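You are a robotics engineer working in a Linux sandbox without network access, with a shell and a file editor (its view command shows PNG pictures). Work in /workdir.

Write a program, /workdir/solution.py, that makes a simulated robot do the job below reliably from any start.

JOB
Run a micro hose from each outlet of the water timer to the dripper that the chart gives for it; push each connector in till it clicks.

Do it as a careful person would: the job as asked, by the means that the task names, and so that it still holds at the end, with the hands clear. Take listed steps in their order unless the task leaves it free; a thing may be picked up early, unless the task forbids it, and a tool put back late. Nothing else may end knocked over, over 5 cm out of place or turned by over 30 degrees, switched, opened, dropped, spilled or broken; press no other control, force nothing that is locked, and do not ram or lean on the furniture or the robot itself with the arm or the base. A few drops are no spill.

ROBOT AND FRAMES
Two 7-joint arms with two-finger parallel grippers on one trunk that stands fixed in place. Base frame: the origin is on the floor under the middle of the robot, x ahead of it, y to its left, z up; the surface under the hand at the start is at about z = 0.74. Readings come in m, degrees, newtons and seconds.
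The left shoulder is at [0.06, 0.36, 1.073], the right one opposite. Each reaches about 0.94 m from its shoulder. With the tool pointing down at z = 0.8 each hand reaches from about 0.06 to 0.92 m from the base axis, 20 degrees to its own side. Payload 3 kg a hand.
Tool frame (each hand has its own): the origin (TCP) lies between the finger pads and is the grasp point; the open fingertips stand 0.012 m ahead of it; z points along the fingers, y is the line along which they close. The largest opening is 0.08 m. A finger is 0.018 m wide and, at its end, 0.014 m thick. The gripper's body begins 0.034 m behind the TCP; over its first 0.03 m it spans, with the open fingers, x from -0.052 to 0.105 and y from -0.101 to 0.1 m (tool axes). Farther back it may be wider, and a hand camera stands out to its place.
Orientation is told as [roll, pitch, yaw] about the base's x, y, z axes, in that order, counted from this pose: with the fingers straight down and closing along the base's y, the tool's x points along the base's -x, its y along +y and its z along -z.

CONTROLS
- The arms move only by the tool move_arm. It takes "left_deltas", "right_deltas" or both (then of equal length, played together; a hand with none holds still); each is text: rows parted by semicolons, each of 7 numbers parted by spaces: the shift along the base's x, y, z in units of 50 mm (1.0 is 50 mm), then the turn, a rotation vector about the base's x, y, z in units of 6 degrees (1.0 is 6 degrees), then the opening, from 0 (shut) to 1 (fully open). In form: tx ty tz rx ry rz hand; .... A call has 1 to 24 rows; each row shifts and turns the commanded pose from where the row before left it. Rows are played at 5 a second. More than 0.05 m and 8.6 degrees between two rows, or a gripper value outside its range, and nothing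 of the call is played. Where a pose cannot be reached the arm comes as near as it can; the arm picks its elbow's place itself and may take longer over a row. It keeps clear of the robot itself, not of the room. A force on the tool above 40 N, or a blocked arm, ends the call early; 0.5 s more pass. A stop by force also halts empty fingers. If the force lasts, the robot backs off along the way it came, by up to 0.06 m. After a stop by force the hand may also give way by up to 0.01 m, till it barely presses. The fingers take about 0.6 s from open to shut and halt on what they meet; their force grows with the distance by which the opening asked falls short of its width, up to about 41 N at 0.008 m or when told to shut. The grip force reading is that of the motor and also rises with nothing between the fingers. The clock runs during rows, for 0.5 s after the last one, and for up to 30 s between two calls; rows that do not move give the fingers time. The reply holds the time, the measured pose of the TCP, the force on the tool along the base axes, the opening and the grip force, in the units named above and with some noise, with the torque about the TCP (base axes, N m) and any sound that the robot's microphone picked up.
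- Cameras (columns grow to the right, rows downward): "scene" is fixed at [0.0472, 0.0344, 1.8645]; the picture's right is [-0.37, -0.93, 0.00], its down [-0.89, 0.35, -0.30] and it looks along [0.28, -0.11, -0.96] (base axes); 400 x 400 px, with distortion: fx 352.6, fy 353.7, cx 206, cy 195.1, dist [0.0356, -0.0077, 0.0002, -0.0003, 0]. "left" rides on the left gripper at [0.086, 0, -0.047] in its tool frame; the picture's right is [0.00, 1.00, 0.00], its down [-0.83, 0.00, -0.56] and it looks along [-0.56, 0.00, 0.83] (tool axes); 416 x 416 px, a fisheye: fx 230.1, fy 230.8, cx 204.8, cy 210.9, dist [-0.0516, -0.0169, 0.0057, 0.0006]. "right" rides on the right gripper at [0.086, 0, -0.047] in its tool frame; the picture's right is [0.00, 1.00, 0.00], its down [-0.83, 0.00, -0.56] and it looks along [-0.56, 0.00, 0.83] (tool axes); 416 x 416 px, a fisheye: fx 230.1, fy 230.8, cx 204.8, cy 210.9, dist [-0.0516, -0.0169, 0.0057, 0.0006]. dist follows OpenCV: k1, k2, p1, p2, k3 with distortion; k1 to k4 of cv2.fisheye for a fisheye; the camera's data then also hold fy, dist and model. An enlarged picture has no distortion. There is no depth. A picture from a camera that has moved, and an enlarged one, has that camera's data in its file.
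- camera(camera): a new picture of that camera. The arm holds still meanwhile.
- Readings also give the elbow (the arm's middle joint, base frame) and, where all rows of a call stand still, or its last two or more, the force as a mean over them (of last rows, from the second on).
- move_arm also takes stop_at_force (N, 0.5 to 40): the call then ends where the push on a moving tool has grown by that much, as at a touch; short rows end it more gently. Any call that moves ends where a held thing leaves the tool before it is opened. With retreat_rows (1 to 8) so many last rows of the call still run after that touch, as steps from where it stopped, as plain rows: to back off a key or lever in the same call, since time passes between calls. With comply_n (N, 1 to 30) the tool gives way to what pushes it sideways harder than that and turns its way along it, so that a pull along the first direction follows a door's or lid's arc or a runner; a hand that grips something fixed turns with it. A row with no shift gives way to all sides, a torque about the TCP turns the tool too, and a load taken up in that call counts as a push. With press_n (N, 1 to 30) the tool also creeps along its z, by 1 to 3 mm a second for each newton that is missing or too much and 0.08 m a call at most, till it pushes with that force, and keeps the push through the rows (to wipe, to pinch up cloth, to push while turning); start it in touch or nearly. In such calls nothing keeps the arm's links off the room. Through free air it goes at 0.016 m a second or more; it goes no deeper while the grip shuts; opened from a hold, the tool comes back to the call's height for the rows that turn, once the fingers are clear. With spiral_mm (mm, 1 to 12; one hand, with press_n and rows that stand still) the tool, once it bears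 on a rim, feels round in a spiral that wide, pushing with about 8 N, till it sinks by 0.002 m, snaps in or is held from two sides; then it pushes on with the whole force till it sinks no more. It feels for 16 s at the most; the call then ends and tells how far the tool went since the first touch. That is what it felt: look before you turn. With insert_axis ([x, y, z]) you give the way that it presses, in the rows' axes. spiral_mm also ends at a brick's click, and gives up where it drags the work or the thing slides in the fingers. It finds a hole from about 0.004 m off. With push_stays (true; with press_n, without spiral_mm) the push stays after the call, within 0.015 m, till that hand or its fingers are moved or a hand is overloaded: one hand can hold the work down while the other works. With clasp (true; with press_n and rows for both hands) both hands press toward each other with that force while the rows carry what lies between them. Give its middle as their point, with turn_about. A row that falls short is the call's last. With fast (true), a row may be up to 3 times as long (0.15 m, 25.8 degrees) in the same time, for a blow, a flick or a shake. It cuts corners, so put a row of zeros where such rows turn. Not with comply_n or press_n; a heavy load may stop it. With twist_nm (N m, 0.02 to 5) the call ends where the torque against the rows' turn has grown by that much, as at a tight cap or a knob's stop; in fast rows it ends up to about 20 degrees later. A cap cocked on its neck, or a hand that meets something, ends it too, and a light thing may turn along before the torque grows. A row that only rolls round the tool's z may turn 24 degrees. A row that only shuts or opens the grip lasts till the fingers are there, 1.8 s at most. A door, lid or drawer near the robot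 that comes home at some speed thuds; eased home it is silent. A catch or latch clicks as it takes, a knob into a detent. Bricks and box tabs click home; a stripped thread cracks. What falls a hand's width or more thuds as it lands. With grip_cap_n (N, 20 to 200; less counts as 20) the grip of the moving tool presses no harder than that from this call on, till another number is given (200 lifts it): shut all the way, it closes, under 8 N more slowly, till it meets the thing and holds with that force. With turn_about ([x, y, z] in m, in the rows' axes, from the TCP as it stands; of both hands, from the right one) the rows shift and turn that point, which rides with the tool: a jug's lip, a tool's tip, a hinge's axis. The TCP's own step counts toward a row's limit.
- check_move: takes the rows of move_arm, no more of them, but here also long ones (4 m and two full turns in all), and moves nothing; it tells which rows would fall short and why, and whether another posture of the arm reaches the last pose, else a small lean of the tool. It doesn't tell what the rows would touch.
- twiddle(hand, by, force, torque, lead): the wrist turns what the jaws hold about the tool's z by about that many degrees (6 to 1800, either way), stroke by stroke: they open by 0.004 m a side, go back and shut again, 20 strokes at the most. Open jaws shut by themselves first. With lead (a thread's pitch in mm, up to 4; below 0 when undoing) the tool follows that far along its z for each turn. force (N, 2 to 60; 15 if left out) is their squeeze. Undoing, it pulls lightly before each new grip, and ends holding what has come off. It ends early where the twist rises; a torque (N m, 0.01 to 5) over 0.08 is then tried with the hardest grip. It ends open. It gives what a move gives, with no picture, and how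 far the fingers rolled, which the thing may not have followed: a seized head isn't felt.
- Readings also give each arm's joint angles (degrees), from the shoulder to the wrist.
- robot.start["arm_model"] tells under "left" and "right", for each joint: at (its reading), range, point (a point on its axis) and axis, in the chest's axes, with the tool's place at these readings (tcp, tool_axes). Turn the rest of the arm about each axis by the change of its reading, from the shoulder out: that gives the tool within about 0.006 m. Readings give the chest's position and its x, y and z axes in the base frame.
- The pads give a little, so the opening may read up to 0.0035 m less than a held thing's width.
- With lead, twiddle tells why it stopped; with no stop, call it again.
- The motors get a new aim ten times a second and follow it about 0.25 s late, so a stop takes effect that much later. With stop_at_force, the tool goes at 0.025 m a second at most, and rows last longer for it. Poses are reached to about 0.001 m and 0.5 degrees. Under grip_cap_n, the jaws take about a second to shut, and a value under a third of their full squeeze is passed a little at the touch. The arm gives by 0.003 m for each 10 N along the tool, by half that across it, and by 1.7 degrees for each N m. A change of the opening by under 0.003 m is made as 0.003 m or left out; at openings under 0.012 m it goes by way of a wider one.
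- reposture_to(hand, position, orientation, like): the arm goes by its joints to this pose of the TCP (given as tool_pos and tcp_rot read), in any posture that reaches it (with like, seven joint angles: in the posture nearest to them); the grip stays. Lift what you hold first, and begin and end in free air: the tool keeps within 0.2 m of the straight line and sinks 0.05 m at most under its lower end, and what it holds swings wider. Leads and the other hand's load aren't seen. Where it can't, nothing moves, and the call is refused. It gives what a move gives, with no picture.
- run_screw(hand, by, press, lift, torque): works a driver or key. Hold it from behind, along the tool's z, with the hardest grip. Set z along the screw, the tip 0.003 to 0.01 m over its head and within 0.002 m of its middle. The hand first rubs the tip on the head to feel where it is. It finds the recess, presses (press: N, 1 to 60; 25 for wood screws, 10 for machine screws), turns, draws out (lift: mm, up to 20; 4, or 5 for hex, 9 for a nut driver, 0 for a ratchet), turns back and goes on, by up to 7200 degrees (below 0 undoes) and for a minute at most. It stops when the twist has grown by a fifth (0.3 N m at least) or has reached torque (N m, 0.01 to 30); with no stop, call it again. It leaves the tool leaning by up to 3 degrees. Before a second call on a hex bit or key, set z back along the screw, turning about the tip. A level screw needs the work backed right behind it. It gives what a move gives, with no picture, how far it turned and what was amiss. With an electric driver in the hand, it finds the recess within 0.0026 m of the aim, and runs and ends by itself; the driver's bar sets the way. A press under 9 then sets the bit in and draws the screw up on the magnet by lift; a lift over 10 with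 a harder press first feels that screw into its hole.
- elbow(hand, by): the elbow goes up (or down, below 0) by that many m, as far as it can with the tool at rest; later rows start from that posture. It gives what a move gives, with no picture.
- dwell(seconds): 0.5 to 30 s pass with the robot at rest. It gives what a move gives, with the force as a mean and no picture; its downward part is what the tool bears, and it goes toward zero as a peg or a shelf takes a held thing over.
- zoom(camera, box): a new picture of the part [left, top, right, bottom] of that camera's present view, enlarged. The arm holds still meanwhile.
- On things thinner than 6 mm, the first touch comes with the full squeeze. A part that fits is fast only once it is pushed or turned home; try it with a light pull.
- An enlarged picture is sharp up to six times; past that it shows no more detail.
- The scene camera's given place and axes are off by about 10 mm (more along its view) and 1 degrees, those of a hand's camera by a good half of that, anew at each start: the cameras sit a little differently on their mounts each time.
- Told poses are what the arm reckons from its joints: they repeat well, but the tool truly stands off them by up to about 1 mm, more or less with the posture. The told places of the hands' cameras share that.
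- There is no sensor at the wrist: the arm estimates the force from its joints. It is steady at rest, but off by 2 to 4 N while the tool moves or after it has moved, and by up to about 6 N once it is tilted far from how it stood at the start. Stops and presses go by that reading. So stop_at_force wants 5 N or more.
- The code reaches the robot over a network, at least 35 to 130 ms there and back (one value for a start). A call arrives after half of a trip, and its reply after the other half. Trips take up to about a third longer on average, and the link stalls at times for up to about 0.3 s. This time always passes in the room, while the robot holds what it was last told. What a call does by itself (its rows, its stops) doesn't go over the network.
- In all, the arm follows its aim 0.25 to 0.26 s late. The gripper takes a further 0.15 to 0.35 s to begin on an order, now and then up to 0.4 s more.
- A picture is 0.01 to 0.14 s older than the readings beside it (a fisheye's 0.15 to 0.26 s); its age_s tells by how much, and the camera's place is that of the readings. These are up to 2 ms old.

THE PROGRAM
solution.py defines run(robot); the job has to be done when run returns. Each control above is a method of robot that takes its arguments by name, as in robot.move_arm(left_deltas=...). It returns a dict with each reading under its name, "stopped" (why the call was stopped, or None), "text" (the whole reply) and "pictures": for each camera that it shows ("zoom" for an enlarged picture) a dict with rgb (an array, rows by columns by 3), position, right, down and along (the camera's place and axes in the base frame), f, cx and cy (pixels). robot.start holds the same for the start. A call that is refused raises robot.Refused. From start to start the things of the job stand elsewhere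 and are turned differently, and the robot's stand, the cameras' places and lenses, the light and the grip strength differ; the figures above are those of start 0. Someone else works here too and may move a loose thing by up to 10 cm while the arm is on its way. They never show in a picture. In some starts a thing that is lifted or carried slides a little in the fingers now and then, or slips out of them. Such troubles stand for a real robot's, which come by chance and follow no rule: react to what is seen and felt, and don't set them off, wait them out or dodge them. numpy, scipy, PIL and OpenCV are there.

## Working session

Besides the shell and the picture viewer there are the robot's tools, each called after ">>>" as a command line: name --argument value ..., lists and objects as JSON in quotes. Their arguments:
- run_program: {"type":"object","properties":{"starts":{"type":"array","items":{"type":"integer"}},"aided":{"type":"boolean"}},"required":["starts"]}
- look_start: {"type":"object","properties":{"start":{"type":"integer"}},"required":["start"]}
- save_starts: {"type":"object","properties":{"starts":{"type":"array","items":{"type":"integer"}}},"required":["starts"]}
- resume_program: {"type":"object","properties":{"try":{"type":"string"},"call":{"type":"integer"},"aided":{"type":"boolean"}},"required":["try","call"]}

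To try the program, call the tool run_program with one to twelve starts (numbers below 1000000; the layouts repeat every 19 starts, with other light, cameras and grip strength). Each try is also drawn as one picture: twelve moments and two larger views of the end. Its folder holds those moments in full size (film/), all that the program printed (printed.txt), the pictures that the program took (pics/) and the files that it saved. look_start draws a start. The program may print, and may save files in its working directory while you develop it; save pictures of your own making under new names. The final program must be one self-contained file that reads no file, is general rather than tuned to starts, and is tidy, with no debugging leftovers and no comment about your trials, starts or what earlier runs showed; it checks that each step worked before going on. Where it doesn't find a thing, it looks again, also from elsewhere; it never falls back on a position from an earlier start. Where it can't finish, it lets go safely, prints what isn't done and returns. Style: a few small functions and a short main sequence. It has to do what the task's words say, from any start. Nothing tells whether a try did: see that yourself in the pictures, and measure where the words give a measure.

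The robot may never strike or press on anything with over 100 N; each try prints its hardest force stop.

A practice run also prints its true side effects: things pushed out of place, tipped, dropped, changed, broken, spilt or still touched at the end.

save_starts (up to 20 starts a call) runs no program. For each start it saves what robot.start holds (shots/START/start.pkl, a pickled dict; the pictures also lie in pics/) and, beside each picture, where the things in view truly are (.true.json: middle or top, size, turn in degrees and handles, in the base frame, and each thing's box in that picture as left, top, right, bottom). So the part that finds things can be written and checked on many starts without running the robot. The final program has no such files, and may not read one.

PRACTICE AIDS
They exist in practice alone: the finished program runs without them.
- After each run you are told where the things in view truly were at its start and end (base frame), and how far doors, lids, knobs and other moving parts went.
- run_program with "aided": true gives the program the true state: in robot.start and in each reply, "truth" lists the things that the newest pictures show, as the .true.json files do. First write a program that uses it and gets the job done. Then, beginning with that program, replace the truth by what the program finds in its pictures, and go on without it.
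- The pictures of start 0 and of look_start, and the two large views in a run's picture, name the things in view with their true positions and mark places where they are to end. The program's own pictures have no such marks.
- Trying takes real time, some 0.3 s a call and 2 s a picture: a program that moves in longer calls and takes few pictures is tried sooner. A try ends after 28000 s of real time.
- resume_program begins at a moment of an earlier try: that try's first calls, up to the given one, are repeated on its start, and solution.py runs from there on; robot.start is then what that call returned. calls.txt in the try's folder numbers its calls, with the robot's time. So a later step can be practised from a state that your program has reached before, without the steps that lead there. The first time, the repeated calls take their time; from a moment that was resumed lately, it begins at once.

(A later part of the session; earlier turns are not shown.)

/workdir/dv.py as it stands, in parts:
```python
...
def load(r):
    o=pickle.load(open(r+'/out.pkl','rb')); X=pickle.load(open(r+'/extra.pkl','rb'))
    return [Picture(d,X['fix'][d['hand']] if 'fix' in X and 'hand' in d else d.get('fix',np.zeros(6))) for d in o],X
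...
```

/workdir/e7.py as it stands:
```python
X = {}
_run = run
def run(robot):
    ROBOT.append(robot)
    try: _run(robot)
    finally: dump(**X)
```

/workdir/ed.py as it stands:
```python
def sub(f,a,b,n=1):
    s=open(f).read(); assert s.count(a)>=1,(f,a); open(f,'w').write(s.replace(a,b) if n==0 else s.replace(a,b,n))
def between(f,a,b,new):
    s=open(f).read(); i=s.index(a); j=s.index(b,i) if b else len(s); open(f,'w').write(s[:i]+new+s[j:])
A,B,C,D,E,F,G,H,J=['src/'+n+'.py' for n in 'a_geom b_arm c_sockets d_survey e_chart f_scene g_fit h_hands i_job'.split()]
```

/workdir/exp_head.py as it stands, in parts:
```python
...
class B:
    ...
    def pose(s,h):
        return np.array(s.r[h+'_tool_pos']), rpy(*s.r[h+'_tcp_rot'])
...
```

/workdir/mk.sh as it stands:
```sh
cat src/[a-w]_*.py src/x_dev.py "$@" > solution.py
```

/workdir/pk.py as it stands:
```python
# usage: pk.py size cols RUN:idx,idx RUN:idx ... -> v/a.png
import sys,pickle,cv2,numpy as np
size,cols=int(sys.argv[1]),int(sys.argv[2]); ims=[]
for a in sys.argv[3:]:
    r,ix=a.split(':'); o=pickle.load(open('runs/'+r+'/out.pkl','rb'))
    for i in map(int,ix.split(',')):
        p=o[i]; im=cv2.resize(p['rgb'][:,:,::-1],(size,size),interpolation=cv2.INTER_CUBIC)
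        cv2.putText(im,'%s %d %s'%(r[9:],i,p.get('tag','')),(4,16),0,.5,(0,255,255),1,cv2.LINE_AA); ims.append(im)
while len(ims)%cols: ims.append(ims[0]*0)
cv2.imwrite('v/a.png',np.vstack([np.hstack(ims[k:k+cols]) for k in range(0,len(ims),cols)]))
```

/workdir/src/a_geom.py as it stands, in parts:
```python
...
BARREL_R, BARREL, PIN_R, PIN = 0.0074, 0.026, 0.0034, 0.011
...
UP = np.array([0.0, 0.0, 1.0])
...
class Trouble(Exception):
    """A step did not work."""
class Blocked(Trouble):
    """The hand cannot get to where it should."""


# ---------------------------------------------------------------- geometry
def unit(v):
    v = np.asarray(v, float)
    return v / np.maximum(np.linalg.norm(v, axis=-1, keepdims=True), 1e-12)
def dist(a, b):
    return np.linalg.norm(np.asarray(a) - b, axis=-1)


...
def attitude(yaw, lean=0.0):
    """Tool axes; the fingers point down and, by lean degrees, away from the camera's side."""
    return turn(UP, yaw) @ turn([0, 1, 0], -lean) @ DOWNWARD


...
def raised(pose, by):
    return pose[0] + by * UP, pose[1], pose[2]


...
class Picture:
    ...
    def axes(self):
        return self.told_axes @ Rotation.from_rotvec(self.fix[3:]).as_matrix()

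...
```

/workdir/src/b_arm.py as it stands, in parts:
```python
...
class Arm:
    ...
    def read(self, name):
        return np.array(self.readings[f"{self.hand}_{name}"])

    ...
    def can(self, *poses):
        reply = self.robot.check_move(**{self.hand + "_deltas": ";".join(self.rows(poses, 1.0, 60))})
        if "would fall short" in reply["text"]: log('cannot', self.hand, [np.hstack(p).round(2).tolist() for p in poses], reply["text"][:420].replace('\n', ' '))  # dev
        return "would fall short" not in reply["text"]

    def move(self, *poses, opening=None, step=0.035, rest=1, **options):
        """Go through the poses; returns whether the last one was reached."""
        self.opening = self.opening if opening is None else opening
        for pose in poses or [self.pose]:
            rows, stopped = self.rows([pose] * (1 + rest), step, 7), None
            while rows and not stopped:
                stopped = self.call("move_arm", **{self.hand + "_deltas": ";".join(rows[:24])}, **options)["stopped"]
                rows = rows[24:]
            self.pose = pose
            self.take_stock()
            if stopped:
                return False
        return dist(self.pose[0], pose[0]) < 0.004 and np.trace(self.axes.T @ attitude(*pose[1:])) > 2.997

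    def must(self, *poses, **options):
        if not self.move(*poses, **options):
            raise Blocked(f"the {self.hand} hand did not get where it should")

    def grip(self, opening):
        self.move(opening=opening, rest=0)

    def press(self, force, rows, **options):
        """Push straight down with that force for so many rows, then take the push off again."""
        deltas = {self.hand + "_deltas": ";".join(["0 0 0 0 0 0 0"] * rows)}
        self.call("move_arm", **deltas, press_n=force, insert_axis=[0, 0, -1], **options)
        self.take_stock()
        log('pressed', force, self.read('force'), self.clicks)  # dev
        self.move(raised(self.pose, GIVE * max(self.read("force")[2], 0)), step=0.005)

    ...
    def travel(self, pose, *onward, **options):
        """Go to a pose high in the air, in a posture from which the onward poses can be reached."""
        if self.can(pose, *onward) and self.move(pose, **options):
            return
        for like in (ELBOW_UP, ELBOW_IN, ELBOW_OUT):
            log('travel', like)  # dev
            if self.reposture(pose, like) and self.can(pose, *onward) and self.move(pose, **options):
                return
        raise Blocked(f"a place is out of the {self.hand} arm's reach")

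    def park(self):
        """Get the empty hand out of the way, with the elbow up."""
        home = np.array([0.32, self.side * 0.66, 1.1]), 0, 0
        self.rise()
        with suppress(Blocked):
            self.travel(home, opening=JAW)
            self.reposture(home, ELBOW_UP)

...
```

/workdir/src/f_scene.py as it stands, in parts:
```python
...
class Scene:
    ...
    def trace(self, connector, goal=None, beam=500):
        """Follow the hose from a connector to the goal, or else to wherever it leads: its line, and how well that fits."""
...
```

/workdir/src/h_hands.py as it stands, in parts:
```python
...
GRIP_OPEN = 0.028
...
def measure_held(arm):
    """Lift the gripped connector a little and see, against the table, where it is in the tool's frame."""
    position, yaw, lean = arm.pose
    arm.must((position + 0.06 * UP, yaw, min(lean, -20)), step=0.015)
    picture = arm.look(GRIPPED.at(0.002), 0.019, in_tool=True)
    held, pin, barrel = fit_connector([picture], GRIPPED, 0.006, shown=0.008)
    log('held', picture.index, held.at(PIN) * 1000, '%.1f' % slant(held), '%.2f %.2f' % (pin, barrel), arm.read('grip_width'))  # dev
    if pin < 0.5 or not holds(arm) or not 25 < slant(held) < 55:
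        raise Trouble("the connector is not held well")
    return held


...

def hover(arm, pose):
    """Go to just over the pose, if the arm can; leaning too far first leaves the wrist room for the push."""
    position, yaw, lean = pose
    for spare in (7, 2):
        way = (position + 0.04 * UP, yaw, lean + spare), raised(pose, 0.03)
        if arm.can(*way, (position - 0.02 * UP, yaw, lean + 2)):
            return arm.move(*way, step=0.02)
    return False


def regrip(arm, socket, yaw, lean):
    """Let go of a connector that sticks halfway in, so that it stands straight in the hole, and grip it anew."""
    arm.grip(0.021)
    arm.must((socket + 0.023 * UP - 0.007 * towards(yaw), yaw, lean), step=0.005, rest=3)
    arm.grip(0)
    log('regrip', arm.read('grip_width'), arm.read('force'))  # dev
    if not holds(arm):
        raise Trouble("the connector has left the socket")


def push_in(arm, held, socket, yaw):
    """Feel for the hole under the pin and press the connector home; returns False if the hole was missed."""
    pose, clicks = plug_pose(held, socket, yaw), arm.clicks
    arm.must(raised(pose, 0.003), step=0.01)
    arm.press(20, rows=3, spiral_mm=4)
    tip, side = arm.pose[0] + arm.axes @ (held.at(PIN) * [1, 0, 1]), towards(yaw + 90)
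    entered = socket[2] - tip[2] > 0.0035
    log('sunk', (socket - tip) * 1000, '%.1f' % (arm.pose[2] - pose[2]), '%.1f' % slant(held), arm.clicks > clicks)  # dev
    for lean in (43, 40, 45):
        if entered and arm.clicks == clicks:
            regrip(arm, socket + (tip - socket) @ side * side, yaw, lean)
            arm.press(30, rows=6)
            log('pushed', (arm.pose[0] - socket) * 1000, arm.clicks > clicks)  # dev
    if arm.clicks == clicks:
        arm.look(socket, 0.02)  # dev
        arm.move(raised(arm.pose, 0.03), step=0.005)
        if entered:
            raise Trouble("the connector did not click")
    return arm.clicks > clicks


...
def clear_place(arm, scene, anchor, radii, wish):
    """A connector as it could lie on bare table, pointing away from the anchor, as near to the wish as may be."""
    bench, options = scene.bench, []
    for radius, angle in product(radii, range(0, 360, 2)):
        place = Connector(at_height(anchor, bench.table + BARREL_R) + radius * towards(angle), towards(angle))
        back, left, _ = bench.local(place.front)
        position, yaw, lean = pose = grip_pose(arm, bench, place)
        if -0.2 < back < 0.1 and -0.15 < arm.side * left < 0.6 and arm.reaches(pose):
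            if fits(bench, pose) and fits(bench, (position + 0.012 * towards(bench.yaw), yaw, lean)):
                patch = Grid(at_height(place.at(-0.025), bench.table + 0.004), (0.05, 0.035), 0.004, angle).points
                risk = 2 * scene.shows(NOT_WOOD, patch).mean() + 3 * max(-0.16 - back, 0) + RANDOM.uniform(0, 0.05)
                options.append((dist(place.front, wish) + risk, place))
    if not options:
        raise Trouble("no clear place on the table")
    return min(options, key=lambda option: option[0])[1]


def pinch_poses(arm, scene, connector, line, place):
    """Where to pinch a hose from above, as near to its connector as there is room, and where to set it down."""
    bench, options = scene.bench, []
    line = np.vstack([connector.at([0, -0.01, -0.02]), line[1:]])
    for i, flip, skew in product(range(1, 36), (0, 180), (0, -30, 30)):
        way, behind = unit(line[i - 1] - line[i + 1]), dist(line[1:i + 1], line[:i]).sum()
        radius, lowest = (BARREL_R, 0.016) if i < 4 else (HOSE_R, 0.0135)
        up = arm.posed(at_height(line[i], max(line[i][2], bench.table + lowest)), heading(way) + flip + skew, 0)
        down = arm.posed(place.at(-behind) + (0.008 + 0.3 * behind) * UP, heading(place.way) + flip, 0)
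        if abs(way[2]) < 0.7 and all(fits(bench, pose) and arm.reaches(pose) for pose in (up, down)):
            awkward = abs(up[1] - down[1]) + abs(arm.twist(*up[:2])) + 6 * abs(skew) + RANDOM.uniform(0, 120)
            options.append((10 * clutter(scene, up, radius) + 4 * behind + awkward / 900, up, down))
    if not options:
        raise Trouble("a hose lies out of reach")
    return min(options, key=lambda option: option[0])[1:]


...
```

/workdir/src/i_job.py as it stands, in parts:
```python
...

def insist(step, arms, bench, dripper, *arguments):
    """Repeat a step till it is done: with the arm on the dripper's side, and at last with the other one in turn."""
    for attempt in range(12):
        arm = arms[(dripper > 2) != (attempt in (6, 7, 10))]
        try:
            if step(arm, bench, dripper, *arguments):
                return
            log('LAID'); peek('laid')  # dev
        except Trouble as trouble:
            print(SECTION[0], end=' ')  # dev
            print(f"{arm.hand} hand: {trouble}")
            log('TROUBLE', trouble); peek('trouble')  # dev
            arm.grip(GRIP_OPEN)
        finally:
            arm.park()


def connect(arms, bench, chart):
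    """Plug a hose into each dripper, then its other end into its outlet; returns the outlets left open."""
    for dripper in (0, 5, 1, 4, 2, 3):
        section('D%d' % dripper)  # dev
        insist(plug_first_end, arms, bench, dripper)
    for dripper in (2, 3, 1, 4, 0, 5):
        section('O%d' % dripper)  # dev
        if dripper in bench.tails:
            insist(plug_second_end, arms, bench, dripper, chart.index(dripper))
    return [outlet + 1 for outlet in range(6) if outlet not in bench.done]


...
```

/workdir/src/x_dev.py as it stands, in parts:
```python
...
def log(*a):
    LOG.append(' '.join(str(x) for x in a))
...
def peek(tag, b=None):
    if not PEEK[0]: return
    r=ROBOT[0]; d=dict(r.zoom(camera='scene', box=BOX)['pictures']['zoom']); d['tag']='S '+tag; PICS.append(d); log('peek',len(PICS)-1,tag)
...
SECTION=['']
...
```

View /workdir/v/a.png

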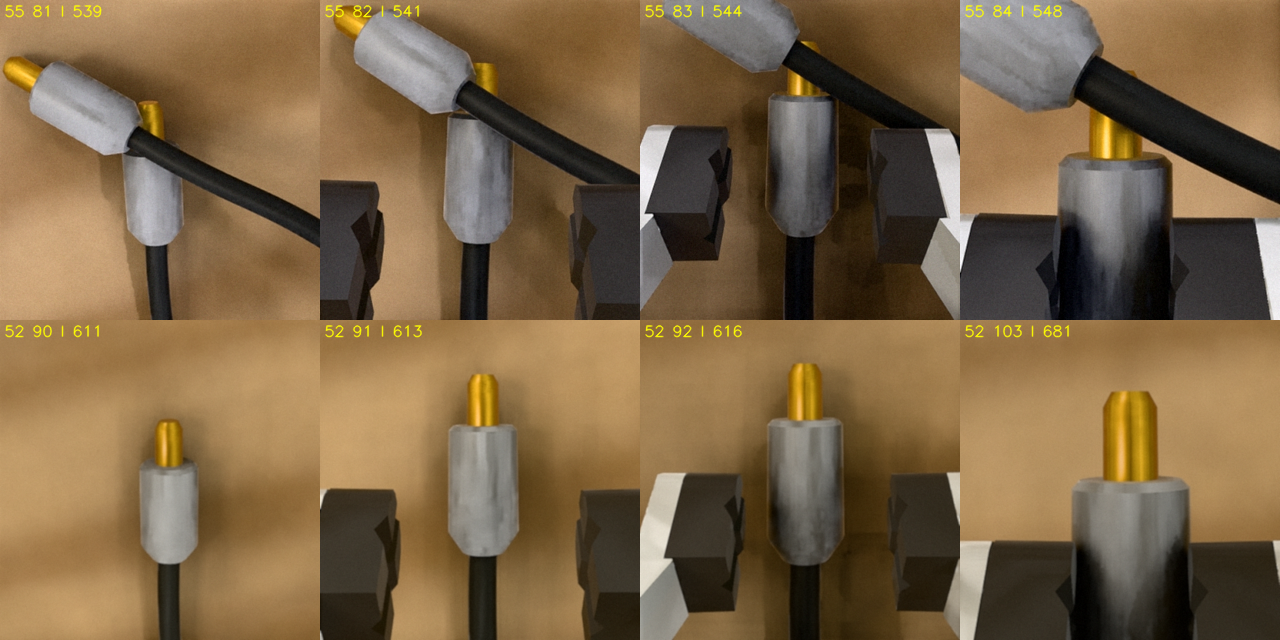

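```bash
cd /workdir && grep -E "left the tool" runs/0[12]*/log.txt | sed -E "s/runs\///; s/\/log.txt: +move//; s/F \[.*//" | cut -c1-120; grep -c thud runs/028*/log.txt | tr '\n' ' '
cat > /tmp/e4.py <<'EOF'
exec(open('ed.py').read())
sub(A,'''    """The hand cannot get to where it should."""
''','''    """The hand cannot get to where it should."""


class OutOfReach(Blocked):
    """This arm cannot do it; the other one may."""
''')
sub(B,'raise Blocked(f"a place is out of','raise OutOfReach(f"a place is out of')
sub(B,"return dist(self.pose[0], pose[0]) < 0.004 and np.trace(self.axes.T @ attitude(*pose[1:])) > 2.997","return dist(self.pose[0], pose[0]) < 0.006 and np.trace(self.axes.T @ attitude(*pose[1:])) > 2.996")
sub(H,'raise Trouble("no clear place on the table")','raise OutOfReach("no clear place on the table")')
sub(H,'raise Trouble("a hose lies out of reach")','raise OutOfReach("a hose lies out of reach")')
sub(H,"    arm.must((position + 0.06 * UP, yaw, min(lean, -20)), step=0.015)","    arm.move((position + 0.06 * UP, yaw, min(lean, -20)), step=0.015)")
sub(H,"    arm.must((socket + 0.023 * UP","    arm.move((socket + 0.023 * UP")
sub(H,'''    arm.must(raised(pose, 0.003), step=0.01)
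    arm.press(20, rows=3, spiral_mm=4)
''','''    if arm.move(raised(pose, 0.003), step=0.01):
        arm.press(20, rows=3, spiral_mm=4)
''')
between(H,"def hover(","def regrip(",'''def hover(arm, pose):
    """Go to just over the pose, if the arm can push on from there; leaning too far first leaves the wrist room for it."""
    position, yaw, lean = pose
    pushed = position - 0.02 * UP, yaw, lean + 2
    for spare in (7, 2):
        way = (position + 0.04 * UP, yaw, lean + spare), raised(pose, 0.03)
        if arm.can(*way, pushed):
            return arm.move(*way, step=0.02) and arm.can(raised(pose, -PIN))
    return False


''')
between(J,"def insist(","def connect(",'''def insist(step, arms, bench, dripper, *arguments):
    """Repeat a step till it is done, with the arm on the dripper's side; the other arm helps where that cannot reach."""
    own = helper = arms[dripper > 2]
    for _ in range(14):
        arm, helper = helper, own
        try:
            if step(arm, bench, dripper, *arguments):
                return
            log('LAID'); peek('laid')  # dev
        except Trouble as trouble:
            print(SECTION[0], end=' ')  # dev
            print(f"{arm.hand} hand: {trouble}")
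            log('TROUBLE', trouble); peek('trouble')  # dev
            arm.grip(GRIP_OPEN)
            helper = arm.other if isinstance(trouble, OutOfReach) else own
        finally:
            arm.park()


''')
EOF
python /tmp/e4.py; sh mk.sh e7.py; grep -n "O4\|time" runs/028_start40/calls.txt | head -3; grep -n -m1 -A1 "=== O4" runs/028_start40/log.txt | cut -c1-80; awk '$0 ~ / 10(5|6|7)[0-9]\.[0-9]/' runs/028_start40/calls.txt | head -30 | cut -c1-110
```

```text
022_start16 l 609.6 [0.287, -0.0384, 1.1502] [0.0, -0.5, 25.0] 
023_start23 l 883.9 [0.6424, 0.243, 0.8874] [0.2, 16.1, -38.7] 
023_start24 r 370.7 [0.2698, -0.1169, 1.0784] [0.1, 10.4, 51.7] 
026_start36 l 1620.8 [0.4444, -0.0878, 0.7879] [0.9, -50.0, 1.8] 
028_start46 l 1601.5 [0.465, 0.3724, 0.8188] [0.3, -0.1, -83.8] 
028_start46 l 1745.5 [0.4009, 0.346, 0.8165] [0.1, 40.7, -30.0] 
runs/028_start40/log.txt:0 runs/028_start45/log.txt:0 runs/028_start46/log.txt:0 runs/028_start48/log.txt:0 runs/028_start51/log.txt:0 runs/028_start52/log.txt:0 runs/028_start53/log.txt:0 runs/028_start55/log.txt:1 658:=== O4
659-    move l 1078.5 [0.4684, 0.1601, 1.0578] [0.2, 19.9, -0.1] F [3.2, 1.2, 0.
677 1050.5 s move_arm
678 1051.5 s move_arm
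679 1053.1 s move_arm
680 1054.5 s move_arm
681 1055.9 s move_arm
682 1057.7 s move_arm
683 1058.9 s move_arm
684 1060.3 s move_arm
685 1061.9 s move_arm
686 1063.5 s move_arm
687 1065.3 s move_arm
688 1065.4 s zoom
689 1065.5 s check_move
690 1070.9 s move_arm
691 1071.8 s move_arm
692 1074.2 s reposture_to
693 1074.3 s check_move
694 1078.5 s move_arm
695 1078.5 s camera
696 1078.7 s check_move
```

```bash
cd /workdir && cp solution.py sol_029.py; cat > sm.sh <<'EOF'
for r in runs/$1; do echo -n "${r#runs/}: "; grep -E "^(===|sunk|pushed|LAID|TROUBLE)|left the tool|thud|leant" $r/log.txt | awk '/^===/{printf " | %s",$2} /^sunk/{printf " s%s",($NF=="True"?"*":"")} /^pushed/{printf "p%s",($NF=="True"?"*":"")} /^LAID/{printf " L"} /^TROUBLE/{printf " T"} /left the tool/{printf " SLIP"} /thud/{printf " THUD"} /leant/{printf " LEANT"}'; echo; done
EOF
```

```text
(no output)
```

>>> run_program --starts '[59,43,49,38,41,44,50,42,47,39,54,56]'

```text
start 59: the program ran to its end; ended at 1701 s after 1157 calls; force stops 0; side effects: none; picture: runs/029_start59/film.png
truly, at the start (base frame, m): micro hose middle [0.248, 0.15, 0.744]; hose connector middle [0.247, 0.336, 0.747], turned 180.0 degrees; hose connector middle [0.248, -0.037, 0.747], turned 180.0 degrees; micro hose middle [0.243, -0.416, 0.746]; hose connector middle [0.296, -0.242, 0.748], turned -122.0 degrees; hose connector middle [0.237, -0.601, 0.747], turned -171.0 degrees; micro hose middle [0.288, 0.09, 0.744]; hose connector middle [0.275, 0.276, 0.747], turned -177.0 degrees; hose connector middle [0.3, -0.096, 0.747], turned -177.0 degrees; micro hose middle [0.248, -0.291, 0.744]; hose connector middle [0.214, -0.107, 0.747], turned -179.0 degrees; hose connector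 middle [0.278, -0.476, 0.747], turned 177.0 degrees; micro hose middle [0.377, 0.126, 0.744]; hose connector middle [0.415, 0.309, 0.747], turned 168.0 degrees; hose connector middle [0.34, -0.057, 0.747], turned 168.0 degrees; micro hose middle [0.358, -0.355, 0.744]
truly, at the end (base frame, m): micro hose middle [0.474, -0.288, 0.886]; hose connector middle [0.418, -0.213, 0.792], turned 0.0 degrees; hose connector middle [0.49, -0.375, 0.808], turned -179.0 degrees; micro hose middle [0.452, -0.258, 0.883]; hose connector middle [0.418, -0.255, 0.792], turned -63.0 degrees; hose connector middle [0.49, -0.195, 0.808], turned -180.0 degrees; micro hose middle [0.468, -0.092, 0.888]; hose connector middle [0.49, -0.015, 0.808], turned 2.0 degrees; hose connector middle [0.418, -0.171, 0.792], turned -124.0 degrees; micro hose middle [0.457, -0.009, 0.89]; hose connector middle [0.49, 0.075, 0.808], turned 0.0 degrees; hose connector middle [0.418, -0.087, 0.792], turned -179.0 degrees; micro hose middle [0.45, -0.053, 0.887]; hose connector middle [0.49, -0.105, 0.808], turned 2.0 degrees; hose connector middle [0.418, -0.045, 0.792], turned -168.0 degrees; micro hose middle [0.457, -0.207, 0.889]
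O4 right hand: the right hand did not get where it should
All six hoses are plugged in.

start 43: the program ran to its end; ended at 1431 s after 1006 calls; force stops 0; side effects: none; picture: runs/029_start43/film.png
truly, at the start (base frame, m): micro hose middle [0.244, 0.146, 0.744]; hose connector middle [0.237, 0.332, 0.747], turned -178.0 degrees; hose connector middle [0.252, -0.041, 0.747], turned -178.0 degrees; micro hose middle [0.272, -0.343, 0.744]; hose connector middle [0.239, -0.16, 0.747], turned -170.0 degrees; hose connector middle [0.306, -0.527, 0.747], turned -170.0 degrees; micro hose middle [0.261, 0.225, 0.744]; hose connector middle [0.259, 0.411, 0.747], turned 180.0 degrees; hose connector middle [0.263, 0.038, 0.747], turned 180.0 degrees; micro hose middle [0.337, -0.347, 0.744]; hose connector middle [0.29, -0.166, 0.747], turned -166.0 degrees; hose connector middle [0.384, -0.527, 0.747], turned -166.0 degrees; micro hose middle [0.363, 0.203, 0.744]; hose connector middle [0.384, 0.388, 0.747], turned 173.0 degrees; hose connector middle [0.343, 0.018, 0.747], turned 173.0 degrees; micro hose middle [0.393, -0.315, 0.744]
truly, at the end (base frame, m): micro hose middle [0.476, -0.186, 0.886]; hose connector middle [0.418, -0.113, 0.792], turned -1.0 degrees; hose connector middle [0.49, -0.275, 0.808], turned -178.0 degrees; micro hose middle [0.471, 0.089, 0.887]; hose connector middle [0.49, 0.175, 0.808], turned 0.0 degrees; hose connector middle [0.418, 0.013, 0.792], turned 180.0 degrees; micro hose middle [0.453, -0.108, 0.89]; hose connector middle [0.418, -0.029, 0.792], turned -30.0 degrees; hose connector middle [0.49, -0.185, 0.809], turned -179.0 degrees; micro hose middle [0.459, 0.007, 0.891]; hose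 connector middle [0.49, 0.085, 0.809], turned 0.0 degrees; hose connector middle [0.418, -0.071, 0.793], turned -174.0 degrees; micro hose middle [0.453, 0.055, 0.885]; hose connector middle [0.49, -0.005, 0.808], turned 2.0 degrees; hose connector middle [0.418, 0.055, 0.792], turned -149.0 degrees; micro hose middle [0.451, -0.16, 0.883]
All six hoses are plugged in.

start 49: the program ran to its end; ended at 1719 s after 1125 calls; force stops 0; side effects: none; picture: runs/029_start49/film.png
truly, at the start (base frame, m): micro hose middle [0.493, 0.163, 0.746]; hose connector middle [0.459, 0.342, 0.747], turned -67.0 degrees; hose connector middle [0.5, -0.021, 0.747], turned -174.0 degrees; micro hose middle [0.506, -0.344, 0.744]; hose connector middle [0.48, -0.161, 0.747], turned -176.0 degrees; hose connector middle [0.538, -0.527, 0.747], turned -170.0 degrees; micro hose middle [0.494, 0.202, 0.746]; hose connector middle [0.519, 0.387, 0.747], turned 178.0 degrees; hose connector middle [0.454, 0.02, 0.747], turned -138.0 degrees; micro hose middle [0.569, -0.244, 0.746]; hose connector middle [0.497, -0.074, 0.747], turned -164.0 degrees; hose connector middle [0.683, -0.384, 0.748], turned -39.0 degrees; micro hose middle [0.579, 0.235, 0.744]; hose connector middle [0.601, 0.42, 0.747], turned 173.0 degrees; hose connector middle [0.558, 0.05, 0.747], turned 173.0 degrees; micro hose middle [0.603, -0.294, 0.744]
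truly, at the end (base frame, m): micro hose middle [0.706, 0.093, 0.89]; hose connector middle [0.74, 0.175, 0.808], turned 1.0 degrees; hose connector middle [0.668, 0.013, 0.792], turned 176.0 degrees; micro hose middle [0.71, -0.192, 0.889]; hose connector middle [0.669, -0.113, 0.792], turned 4.0 degrees; hose connector middle [0.74, -0.275, 0.808], turned 180.0 degrees; micro hose middle [0.722, 0.004, 0.887]; hose connector middle [0.74, 0.085, 0.808], turned 4.0 degrees; hose connector middle [0.668, -0.071, 0.792], turned -140.0 degrees; micro hose middle [0.72, -0.125, 0.89]; hose connector middle [0.668, -0.155, 0.792], turned -58.0 degrees; hose connector middle [0.74, -0.095, 0.808], turned 180.0 degrees; micro hose middle [0.705, 0.048, 0.887]; hose connector middle [0.74, -0.005, 0.808], turned 0.0 degrees; hose connector middle [0.668, 0.055, 0.792], turned -148.0 degrees; micro hose middle [0.715, -0.106, 0.89]
O4 right hand: the right hand did not get where it should
All six hoses are plugged in.

start 38: the program ran to its end; ended at 1630 s after 1134 calls; force stops 0; side effects: none; picture: runs/029_start38/film.png
truly, at the start (base frame, m): micro hose middle [0.238, 0.249, 0.744]; hose connector middle [0.258, 0.434, 0.747], turned 172.0 degrees; hose connector middle [0.218, 0.063, 0.747], turned 172.0 degrees; micro hose middle [0.223, -0.343, 0.744]; hose connector middle [0.249, -0.158, 0.747], turned 167.0 degrees; micro hose middle [0.256, 0.095, 0.744]; hose connector middle [0.306, 0.272, 0.747], turned 97.0 degrees; hose connector middle [0.234, -0.09, 0.747], turned 175.0 degrees; micro hose middle [0.35, -0.299, 0.746]; hose connector middle [0.271, -0.132, 0.747], turned 17.0 degrees; hose connector middle [0.476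, -0.427, 0.748], turned -121.0 degrees; micro hose middle [0.314, 0.161, 0.744]; hose connector middle [0.315, 0.347, 0.747], turned 179.0 degrees; hose connector middle [0.312, -0.025, 0.747], turned 179.0 degrees; micro hose middle [0.33, -0.278, 0.744]; hose connector middle [0.327, -0.092, 0.747], turned 179.0 degrees
truly, at the end (base frame, m): micro hose middle [0.465, -0.192, 0.888]; hose connector middle [0.418, -0.113, 0.792], turned -11.0 degrees; hose connector middle [0.49, -0.275, 0.808], turned -180.0 degrees; micro hose middle [0.461, 0.026, 0.89]; hose connector middle [0.49, -0.005, 0.808], turned 1.0 degrees; hose connector middle [0.418, 0.055, 0.792], turned -120.0 degrees; micro hose middle [0.468, 0.003, 0.89]; hose connector middle [0.49, 0.085, 0.808], turned 2.0 degrees; hose connector middle [0.418, -0.071, 0.792], turned -149.0 degrees; micro hose middle [0.477, -0.122, 0.889]; hose connector middle [0.418, -0.155, 0.792], turned 1.0 degrees; hose connector middle [0.49, -0.095, 0.808], turned 180.0 degrees; micro hose middle [0.453, 0.092, 0.889]; hose connector middle [0.49, 0.175, 0.808], turned 1.0 degrees; hose connector middle [0.417, 0.013, 0.792], turned -180.0 degrees; micro hose middle [0.463, -0.108, 0.89]
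O2 left hand: the left hand did not get where it should
All six hoses are plugged in.

start 41: the program ran to its end; ended at 1377 s after 971 calls; force stops 0; side effects: none; picture: runs/029_start41/film.png
truly, at the start (base frame, m): micro hose middle [0.268, 0.085, 0.744]; hose connector middle [0.28, 0.271, 0.747], turned 176.0 degrees; hose connector middle [0.257, -0.101, 0.747], turned 176.0 degrees; micro hose middle [0.288, -0.318, 0.744]; hose connector middle [0.289, -0.132, 0.747], turned 179.0 degrees; hose connector middle [0.287, -0.505, 0.747], turned 179.0 degrees; micro hose middle [0.356, 0.144, 0.744]; hose connector middle [0.377, 0.329, 0.747], turned 173.0 degrees; hose connector middle [0.334, -0.042, 0.747], turned 173.0 degrees; micro hose middle [0.335, -0.295, 0.744]; hose connector middle [0.344, -0.108, 0.747], turned 177.0 degrees; hose connector middle [0.327, -0.481, 0.747], turned 177.0 degrees; micro hose middle [0.39, 0.083, 0.744]; hose connector middle [0.402, 0.269, 0.747], turned 176.0 degrees; hose connector middle [0.379, -0.103, 0.747], turned 176.0 degrees; micro hose middle [0.376, -0.385, 0.744]
truly, at the end (base frame, m): micro hose middle [0.512, -0.294, 0.89]; hose connector middle [0.467, -0.213, 0.792], turned -1.0 degrees; hose connector middle [0.54, -0.375, 0.808], turned -179.0 degrees; micro hose middle [0.52, -0.008, 0.888]; hose connector middle [0.54, 0.075, 0.808], turned 0.0 degrees; hose connector middle [0.468, -0.087, 0.792], turned -179.0 degrees; micro hose middle [0.522, -0.096, 0.887]; hose connector middle [0.54, -0.015, 0.808], turned -1.0 degrees; hose connector middle [0.468, -0.171, 0.792], turned -170.0 degrees; micro hose middle [0.517, -0.208, 0.888]; hose connector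 middle [0.468, -0.129, 0.792], turned -39.0 degrees; hose connector middle [0.54, -0.285, 0.808], turned 179.0 degrees; micro hose middle [0.51, -0.046, 0.885]; hose connector middle [0.54, -0.105, 0.808], turned 0.0 degrees; hose connector middle [0.468, -0.045, 0.792], turned -163.0 degrees; micro hose middle [0.495, -0.254, 0.882]
All six hoses are plugged in.

start 44: the program ran to its end; ended at 1588 s after 1034 calls; force stops 0; side effects: none; picture: runs/029_start44/film.png
truly, at the start (base frame, m): micro hose middle [0.33, 0.138, 0.744]; hose connector middle [0.337, 0.324, 0.747], turned 177.0 degrees; hose connector middle [0.324, -0.049, 0.747], turned 177.0 degrees; micro hose middle [0.31, -0.357, 0.744]; hose connector middle [0.316, -0.171, 0.747], turned 178.0 degrees; hose connector middle [0.304, -0.544, 0.747], turned 177.0 degrees; micro hose middle [0.396, 0.138, 0.744]; hose connector middle [0.401, 0.324, 0.747], turned 178.0 degrees; hose connector middle [0.392, -0.048, 0.747], turned 178.0 degrees; micro hose middle [0.374, -0.328, 0.744]; hose connector middle [0.374, -0.141, 0.747], turned 180.0 degrees; hose connector middle [0.375, -0.514, 0.747], turned 180.0 degrees; micro hose middle [0.441, 0.108, 0.744]; hose connector middle [0.448, 0.294, 0.747], turned 177.0 degrees; hose connector middle [0.434, -0.078, 0.747], turned 177.0 degrees; micro hose middle [0.447, -0.323, 0.744]
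truly, at the end (base frame, m): micro hose middle [0.57, -0.243, 0.888]; hose connector middle [0.518, -0.163, 0.792], turned -2.0 degrees; hose connector middle [0.59, -0.325, 0.808], turned -180.0 degrees; micro hose middle [0.569, 0.042, 0.888]; hose connector middle [0.59, 0.125, 0.808], turned 1.0 degrees; hose connector middle [0.517, -0.037, 0.792], turned -151.0 degrees; micro hose middle [0.572, -0.045, 0.887]; hose connector middle [0.59, 0.035, 0.808], turned 1.0 degrees; hose connector middle [0.518, -0.121, 0.792], turned -146.0 degrees; micro hose middle [0.567, -0.159, 0.888]; hose connector middle [0.518, -0.079, 0.792], turned -30.0 degrees; hose connector middle [0.59, -0.235, 0.808], turned 180.0 degrees; micro hose middle [0.558, 0.005, 0.885]; hose connector middle [0.59, -0.055, 0.808], turned 0.0 degrees; hose connector middle [0.518, 0.005, 0.792], turned -159.0 degrees; micro hose middle [0.558, -0.208, 0.883]
All six hoses are plugged in.

start 50: the program ran to its end; ended at 35 s after 32 calls; force stops 0; side effects: none; picture: runs/029_start50/film.png
truly, at the start (base frame, m): micro hose middle [0.403, 0.172, 0.746]; hose connector middle [0.466, 0.347, 0.747], turned 162.0 degrees; hose connector middle [0.343, -0.005, 0.747], turned -17.0 degrees; micro hose middle [0.324, -0.291, 0.744]; hose connector middle [0.325, -0.105, 0.747], turned 179.0 degrees; hose connector middle [0.323, -0.478, 0.747], turned 179.0 degrees; micro hose middle [0.367, 0.11, 0.744]; hose connector middle [0.384, 0.29, 0.747], turned 160.0 degrees; hose connector middle [0.37, -0.074, 0.747], turned 175.0 degrees; micro hose middle [0.366, -0.347, 0.744]; hose connector middle [0.368, -0.161, 0.747], turned 179.0 degrees; hose connector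 middle [0.365, -0.534, 0.747], turned 179.0 degrees; micro hose middle [0.44, 0.102, 0.745]; hose connector middle [0.426, 0.287, 0.748], turned -86.0 degrees; hose connector middle [0.449, -0.084, 0.747], turned -171.0 degrees; micro hose middle [0.412, -0.294, 0.744]
truly, at the end (base frame, m): micro hose middle [0.403, 0.172, 0.746]; hose connector middle [0.466, 0.347, 0.747], turned 162.0 degrees; hose connector middle [0.343, -0.005, 0.747], turned -17.0 degrees; micro hose middle [0.324, -0.291, 0.744]; hose connector middle [0.325, -0.105, 0.747], turned 179.0 degrees; hose connector middle [0.323, -0.478, 0.747], turned 179.0 degrees; micro hose middle [0.367, 0.11, 0.744]; hose connector middle [0.384, 0.29, 0.747], turned 160.0 degrees; hose connector middle [0.37, -0.074, 0.747], turned 175.0 degrees; micro hose middle [0.366, -0.347, 0.744]; hose connector middle [0.368, -0.161, 0.747], turned 179.0 degrees; hose connector middle [0.365, -0.534, 0.747], turned 179.0 degrees; micro hose middle [0.44, 0.102, 0.745]; hose connector middle [0.426, 0.287, 0.748], turned -86.0 degrees; hose connector middle [0.449, -0.084, 0.747], turned -171.0 degrees; micro hose middle [0.412, -0.294, 0.744]
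Not done, no hose is plugged in: the timer's outlets are not in view.

start 42: the program ran to its end; ended at 1722 s after 1090 calls; force stops 0; side effects: none; picture: runs/029_start42/film.png
truly, at the start (base frame, m): micro hose middle [0.409, 0.112, 0.744]; hose connector middle [0.41, 0.298, 0.747], turned 179.0 degrees; hose connector middle [0.409, -0.075, 0.747], turned 179.0 degrees; micro hose middle [0.43, -0.362, 0.744]; hose connector middle [0.408, -0.177, 0.747], turned -174.0 degrees; hose connector middle [0.452, -0.548, 0.747], turned -174.0 degrees; micro hose middle [0.486, 0.157, 0.744]; hose connector middle [0.484, 0.343, 0.747], turned -180.0 degrees; hose connector middle [0.489, -0.03, 0.747], turned -180.0 degrees; micro hose middle [0.528, -0.347, 0.744]; hose connector middle [0.483, -0.166, 0.747], turned -167.0 degrees; hose connector middle [0.573, -0.528, 0.747], turned -167.0 degrees; micro hose middle [0.556, 0.097, 0.744]; hose connector middle [0.581, 0.281, 0.747], turned 172.0 degrees; hose connector middle [0.531, -0.088, 0.747], turned 172.0 degrees; micro hose middle [0.482, -0.238, 0.744]
truly, at the end (base frame, m): micro hose middle [0.659, 0.04, 0.89]; hose connector middle [0.69, 0.125, 0.808], turned 0.0 degrees; hose connector middle [0.617, -0.037, 0.792], turned 179.0 degrees; micro hose middle [0.657, -0.24, 0.889]; hose connector middle [0.618, -0.163, 0.792], turned 0.0 degrees; hose connector middle [0.69, -0.325, 0.808], turned -180.0 degrees; micro hose middle [0.672, -0.044, 0.887]; hose connector middle [0.69, 0.035, 0.808], turned 1.0 degrees; hose connector middle [0.618, -0.121, 0.792], turned -124.0 degrees; micro hose middle [0.667, -0.158, 0.888]; hose connector middle [0.618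, -0.079, 0.792], turned -2.0 degrees; hose connector middle [0.69, -0.235, 0.808], turned -180.0 degrees; micro hose middle [0.651, -0.002, 0.888]; hose connector middle [0.69, -0.055, 0.808], turned 1.0 degrees; hose connector middle [0.618, 0.005, 0.792], turned -149.0 degrees; micro hose middle [0.643, -0.197, 0.884]
All six hoses are plugged in.

start 47: the program ran to its end; ended at 1513 s after 1044 calls; force stops 0; side effects: none; picture: runs/029_start47/film.png
truly, at the start (base frame, m): micro hose middle [0.434, 0.221, 0.744]; hose connector middle [0.423, 0.407, 0.747], turned -177.0 degrees; hose connector middle [0.446, 0.035, 0.747], turned -176.0 degrees; micro hose middle [0.322, -0.329, 0.744]; hose connector middle [0.308, -0.144, 0.747], turned -176.0 degrees; hose connector middle [0.336, -0.516, 0.747], turned -176.0 degrees; micro hose middle [0.33, 0.151, 0.744]; hose connector middle [0.311, 0.337, 0.747], turned -175.0 degrees; hose connector middle [0.35, -0.034, 0.747], turned -175.0 degrees; micro hose middle [0.397, -0.315, 0.744]; hose connector middle [0.404, -0.128, 0.747], turned 177.0 degrees; hose connector middle [0.391, -0.501, 0.747], turned 177.0 degrees; micro hose middle [0.403, 0.005, 0.745]; hose connector middle [0.446, 0.186, 0.748], turned -105.0 degrees; hose connector middle [0.361, -0.176, 0.747], turned 170.0 degrees; micro hose middle [0.46, -0.248, 0.744]
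truly, at the end (base frame, m): micro hose middle [0.554, 0.004, 0.885]; hose connector middle [0.59, -0.055, 0.808], turned 1.0 degrees; hose connector middle [0.518, 0.005, 0.792], turned -148.0 degrees; micro hose middle [0.569, 0.041, 0.888]; hose connector middle [0.59, 0.125, 0.808], turned 0.0 degrees; hose connector middle [0.518, -0.037, 0.792], turned -179.0 degrees; micro hose middle [0.571, -0.045, 0.887]; hose connector middle [0.59, 0.035, 0.808], turned 0.0 degrees; hose connector middle [0.518, -0.121, 0.792], turned -149.0 degrees; micro hose middle [0.565, -0.243, 0.888]; hose connector middle [0.518, -0.163, 0.792], turned -7.0 degrees; hose connector middle [0.59, -0.325, 0.808], turned -179.0 degrees; micro hose middle [0.575, -0.173, 0.889]; hose connector middle [0.518, -0.205, 0.792], turned -30.0 degrees; hose connector middle [0.59, -0.145, 0.808], turned -179.0 degrees; micro hose middle [0.565, -0.157, 0.89]
All six hoses are plugged in.

start 39: the program ran to its end; ended at 1688 s after 1139 calls; force stops 0; side effects: none; picture: runs/029_start39/film.png
truly, at the start (base frame, m): micro hose middle [0.36, 0.148, 0.746]; hose connector middle [0.413, 0.326, 0.747], turned 165.0 degrees; hose connector middle [0.311, -0.031, 0.747], turned -158.0 degrees; micro hose middle [0.288, -0.373, 0.746]; hose connector middle [0.305, -0.189, 0.748], turned -98.0 degrees; hose connector middle [0.275, -0.559, 0.747], turned 177.0 degrees; micro hose middle [0.347, 0.085, 0.747]; hose connector middle [0.366, 0.269, 0.747], turned 176.0 degrees; hose connector middle [0.283, -0.081, 0.749], turned -116.0 degrees; micro hose middle [0.308, -0.347, 0.744]; hose connector middle [0.263, -0.167, 0.747], turned -165.0 degrees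; hose connector middle [0.348, -0.529, 0.747], turned -165.0 degrees; micro hose middle [0.345, 0.012, 0.748]; hose connector middle [0.274, 0.174, 0.748], turned -32.0 degrees; hose connector middle [0.344, -0.169, 0.747], turned 166.0 degrees; micro hose middle [0.416, -0.424, 0.744]
truly, at the end (base frame, m): micro hose middle [0.517, -0.21, 0.889]; hose connector middle [0.468, -0.129, 0.792], turned -31.0 degrees; hose connector middle [0.54, -0.285, 0.808], turned -180.0 degrees; micro hose middle [0.523, -0.096, 0.887]; hose connector middle [0.54, -0.015, 0.808], turned -1.0 degrees; hose connector middle [0.468, -0.171, 0.792], turned -150.0 degrees; micro hose middle [0.508, -0.292, 0.89]; hose connector middle [0.468, -0.213, 0.792], turned 13.0 degrees; hose connector middle [0.54, -0.375, 0.808], turned -179.0 degrees; micro hose middle [0.51, -0.009, 0.89]; hose connector middle [0.54, 0.075, 0.808], turned 0.0 degrees; hose connector middle [0.468, -0.087, 0.792], turned -180.0 degrees; micro hose middle [0.501, -0.052, 0.888]; hose connector middle [0.54, -0.105, 0.808], turned 1.0 degrees; hose connector middle [0.468, -0.045, 0.792], turned -149.0 degrees; micro hose middle [0.499, -0.251, 0.885]
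All six hoses are plugged in.

start 54: the program ran to its end; ended at 1610 s after 1101 calls; force stops 0; side effects: none; picture: runs/029_start54/film.png
truly, at the start (base frame, m): micro hose middle [0.275, 0.078, 0.744]; hose connector middle [0.258, 0.264, 0.747], turned -175.0 degrees; hose connector middle [0.291, -0.107, 0.747], turned -175.0 degrees; micro hose middle [0.264, -0.441, 0.744]; hose connector middle [0.259, -0.254, 0.747], turned -179.0 degrees; hose connector middle [0.27, -0.627, 0.747], turned -179.0 degrees; micro hose middle [0.368, 0.095, 0.744]; hose connector middle [0.401, 0.278, 0.747], turned 172.0 degrees; hose connector middle [0.336, -0.089, 0.747], turned 171.0 degrees; micro hose middle [0.31, -0.441, 0.746]; hose connector middle [0.337, -0.257, 0.747], turned -90.0 degrees; hose connector middle [0.309, -0.625, 0.747], turned -171.0 degrees; micro hose middle [0.378, 0.021, 0.745]; hose connector middle [0.361, 0.206, 0.748], turned -135.0 degrees; hose connector middle [0.388, -0.166, 0.747], turned 180.0 degrees; micro hose middle [0.324, -0.382, 0.744]
truly, at the end (base frame, m): micro hose middle [0.52, -0.342, 0.888]; hose connector middle [0.468, -0.263, 0.792], turned -5.0 degrees; hose connector middle [0.54, -0.425, 0.808], turned -179.0 degrees; micro hose middle [0.508, -0.309, 0.882]; hose connector middle [0.468, -0.305, 0.792], turned 0.0 degrees; hose connector middle [0.54, -0.245, 0.808], turned -179.0 degrees; micro hose middle [0.522, -0.144, 0.887]; hose connector middle [0.54, -0.065, 0.808], turned 2.0 degrees; hose connector middle [0.468, -0.221, 0.792], turned -121.0 degrees; micro hose middle [0.517, -0.26, 0.888]; hose connector middle [0.468, -0.179, 0.792], turned -31.0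 degrees; hose connector middle [0.54, -0.335, 0.808], turned -179.0 degrees; micro hose middle [0.51, -0.094, 0.885]; hose connector middle [0.54, -0.155, 0.808], turned 4.0 degrees; hose connector middle [0.468, -0.095, 0.792], turned -167.0 degrees; micro hose middle [0.523, -0.058, 0.888]
All six hoses are plugged in.

start 56: the program ran to its end; ended at 1463 s after 1005 calls; force stops 0; side effects: none; picture: runs/029_start56/film.png
truly, at the start (base frame, m): micro hose middle [0.278, 0.108, 0.744]; hose connector middle [0.269, 0.294, 0.747], turned -178.0 degrees; hose connector middle [0.287, -0.078, 0.747], turned -178.0 degrees; micro hose middle [0.291, -0.358, 0.744]; hose connector middle [0.294, -0.172, 0.747], turned 178.0 degrees; hose connector middle [0.288, -0.545, 0.747], turned 178.0 degrees; micro hose middle [0.328, 0.117, 0.744]; hose connector middle [0.328, 0.303, 0.747], turned 180.0 degrees; hose connector middle [0.329, -0.07, 0.747], turned 180.0 degrees; micro hose middle [0.35, -0.388, 0.744]; hose connector middle [0.358, -0.202, 0.747], turned 177.0 degrees; hose connector middle [0.341, -0.574, 0.747], turned 177.0 degrees; micro hose middle [0.39, 0.182, 0.744]; hose connector middle [0.424, 0.365, 0.747], turned 169.0 degrees; hose connector middle [0.357, -0.002, 0.747], turned 169.0 degrees; micro hose middle [0.392, -0.334, 0.744]
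truly, at the end (base frame, m): micro hose middle [0.513, -0.245, 0.889]; hose connector middle [0.467, -0.163, 0.792], turned -25.0 degrees; hose connector middle [0.54, -0.325, 0.808], turned 180.0 degrees; micro hose middle [0.518, 0.042, 0.889]; hose connector middle [0.54, 0.125, 0.808], turned 2.0 degrees; hose connector middle [0.468, -0.037, 0.792], turned 176.0 degrees; micro hose middle [0.521, -0.044, 0.888]; hose connector middle [0.54, 0.035, 0.808], turned 1.0 degrees; hose connector middle [0.468, -0.121, 0.792], turned -149.0 degrees; micro hose middle [0.516, -0.159, 0.888]; hose connector middle [0.468, -0.079, 0.792], turned -30.0 degrees; hose connector middle [0.54, -0.235, 0.808], turned -179.0 degrees; micro hose middle [0.504, 0.004, 0.885]; hose connector middle [0.54, -0.055, 0.808], turned 2.0 degrees; hose connector middle [0.468, 0.005, 0.792], turned -149.0 degrees; micro hose middle [0.501, -0.205, 0.883]
All six hoses are plugged in.
```

```bash
cd /workdir; sh sm.sh '029_*'; python -c "
import pickle;o=pickle.load(open('runs/029_start50/out.pkl','rb'));print(len(o))"; python pk.py 400 3 029_start50:0,1,2,3,4,5
```

```text
029_start38:  | D0 L sp* | D5 spp* | D1 sp* | D4 sp* | D2 sp* | D3 THUD s* | O2 SLIP T L sp* | O3 s* | O1 L sp* | O4 L sp* | O0 L L sp* | O5 L L sp* | end
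029_start39:  | D0 sp* | D5 sp* | D1 s* | D4 L sp* | D2 sp* | D3 sp* | O2 L sp* | O3 L sp* | O1 L sp* | O4 L sp* | O0 L L s* | O5 L L s* | end
029_start41:  | D0 s* | D5 sp* | D1 sp* | D4 sp* | D2 s* | D3 sp* | O2 s* | O3 L sp* | O1 s* | O4 L sp* | O0 L s* | O5 L L s* | end
029_start42:  | D0 s* | D5 s* | D1 s* | D4 sp* | D2 s* | D3 sp* | O2 L sp* | O3 L L sp* | O1 L sp* | O4 sp* | O0 L sp* | O5 L L L sp* | end
029_start43:  | D0 sp* | D5 sp* | D1 L s* | D4 s* | D2 sp* | D3 sp* | O2 L s* | O3 L sp* | O1 L s* | O4 sp* | O0 L s* | O5 L sp* | end
029_start44:  | D0 sp* | D5 s* | D1 s* | D4 s* | D2 s* | D3 s* | O2 sp* | O3 L sp* | O1 L sp* | O4 L sp* | O0 L L sp* | O5 L L sp* | end
029_start47:  | D0 s* | D5 sp* | D1 s* | D4 s* | D2 s* | D3 L sp* | O2 L sp* | O3 L s* | O1 L sp* | O4 L sp* | O0 L sp* | O5 L sp* | end
029_start49:  | D0 s* | D5 spp* | D1 sp* | D4 s* | D2 sp* | D3 L sp* | O2 L sp* | O3 L sp* | O1 L sp* | O4 SLIP T sp* | O0 L L sp* | O5 L L sp* | end
029_start50: 
029_start54:  | D0 sp* | D5 sp* | D1 sp* | D4 sp* | D2 sp* | D3 L sp* | O2 sp* | O3 L s* | O1 L sp* | O4 L sp* | O0 L L sp* | O5 L L s* | end
029_start56:  | D0 sp* | D5 s* | D1 sp* | D4 sp* | D2 s* | D3 sp* | O2 L sp* | O3 L sp* | O1 L s* | O4 L s* | O0 s* | O5 L L sp* | end
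029_start59:  | D0 s* | D5 s* | D1 sp* | D4 sp* | D2 sp* | D3 L L sp* | O2 s* | O3 L L sp* | O1 L s* | O4 T s* | O0 L L sp* | O5 L L s* | end
12
```

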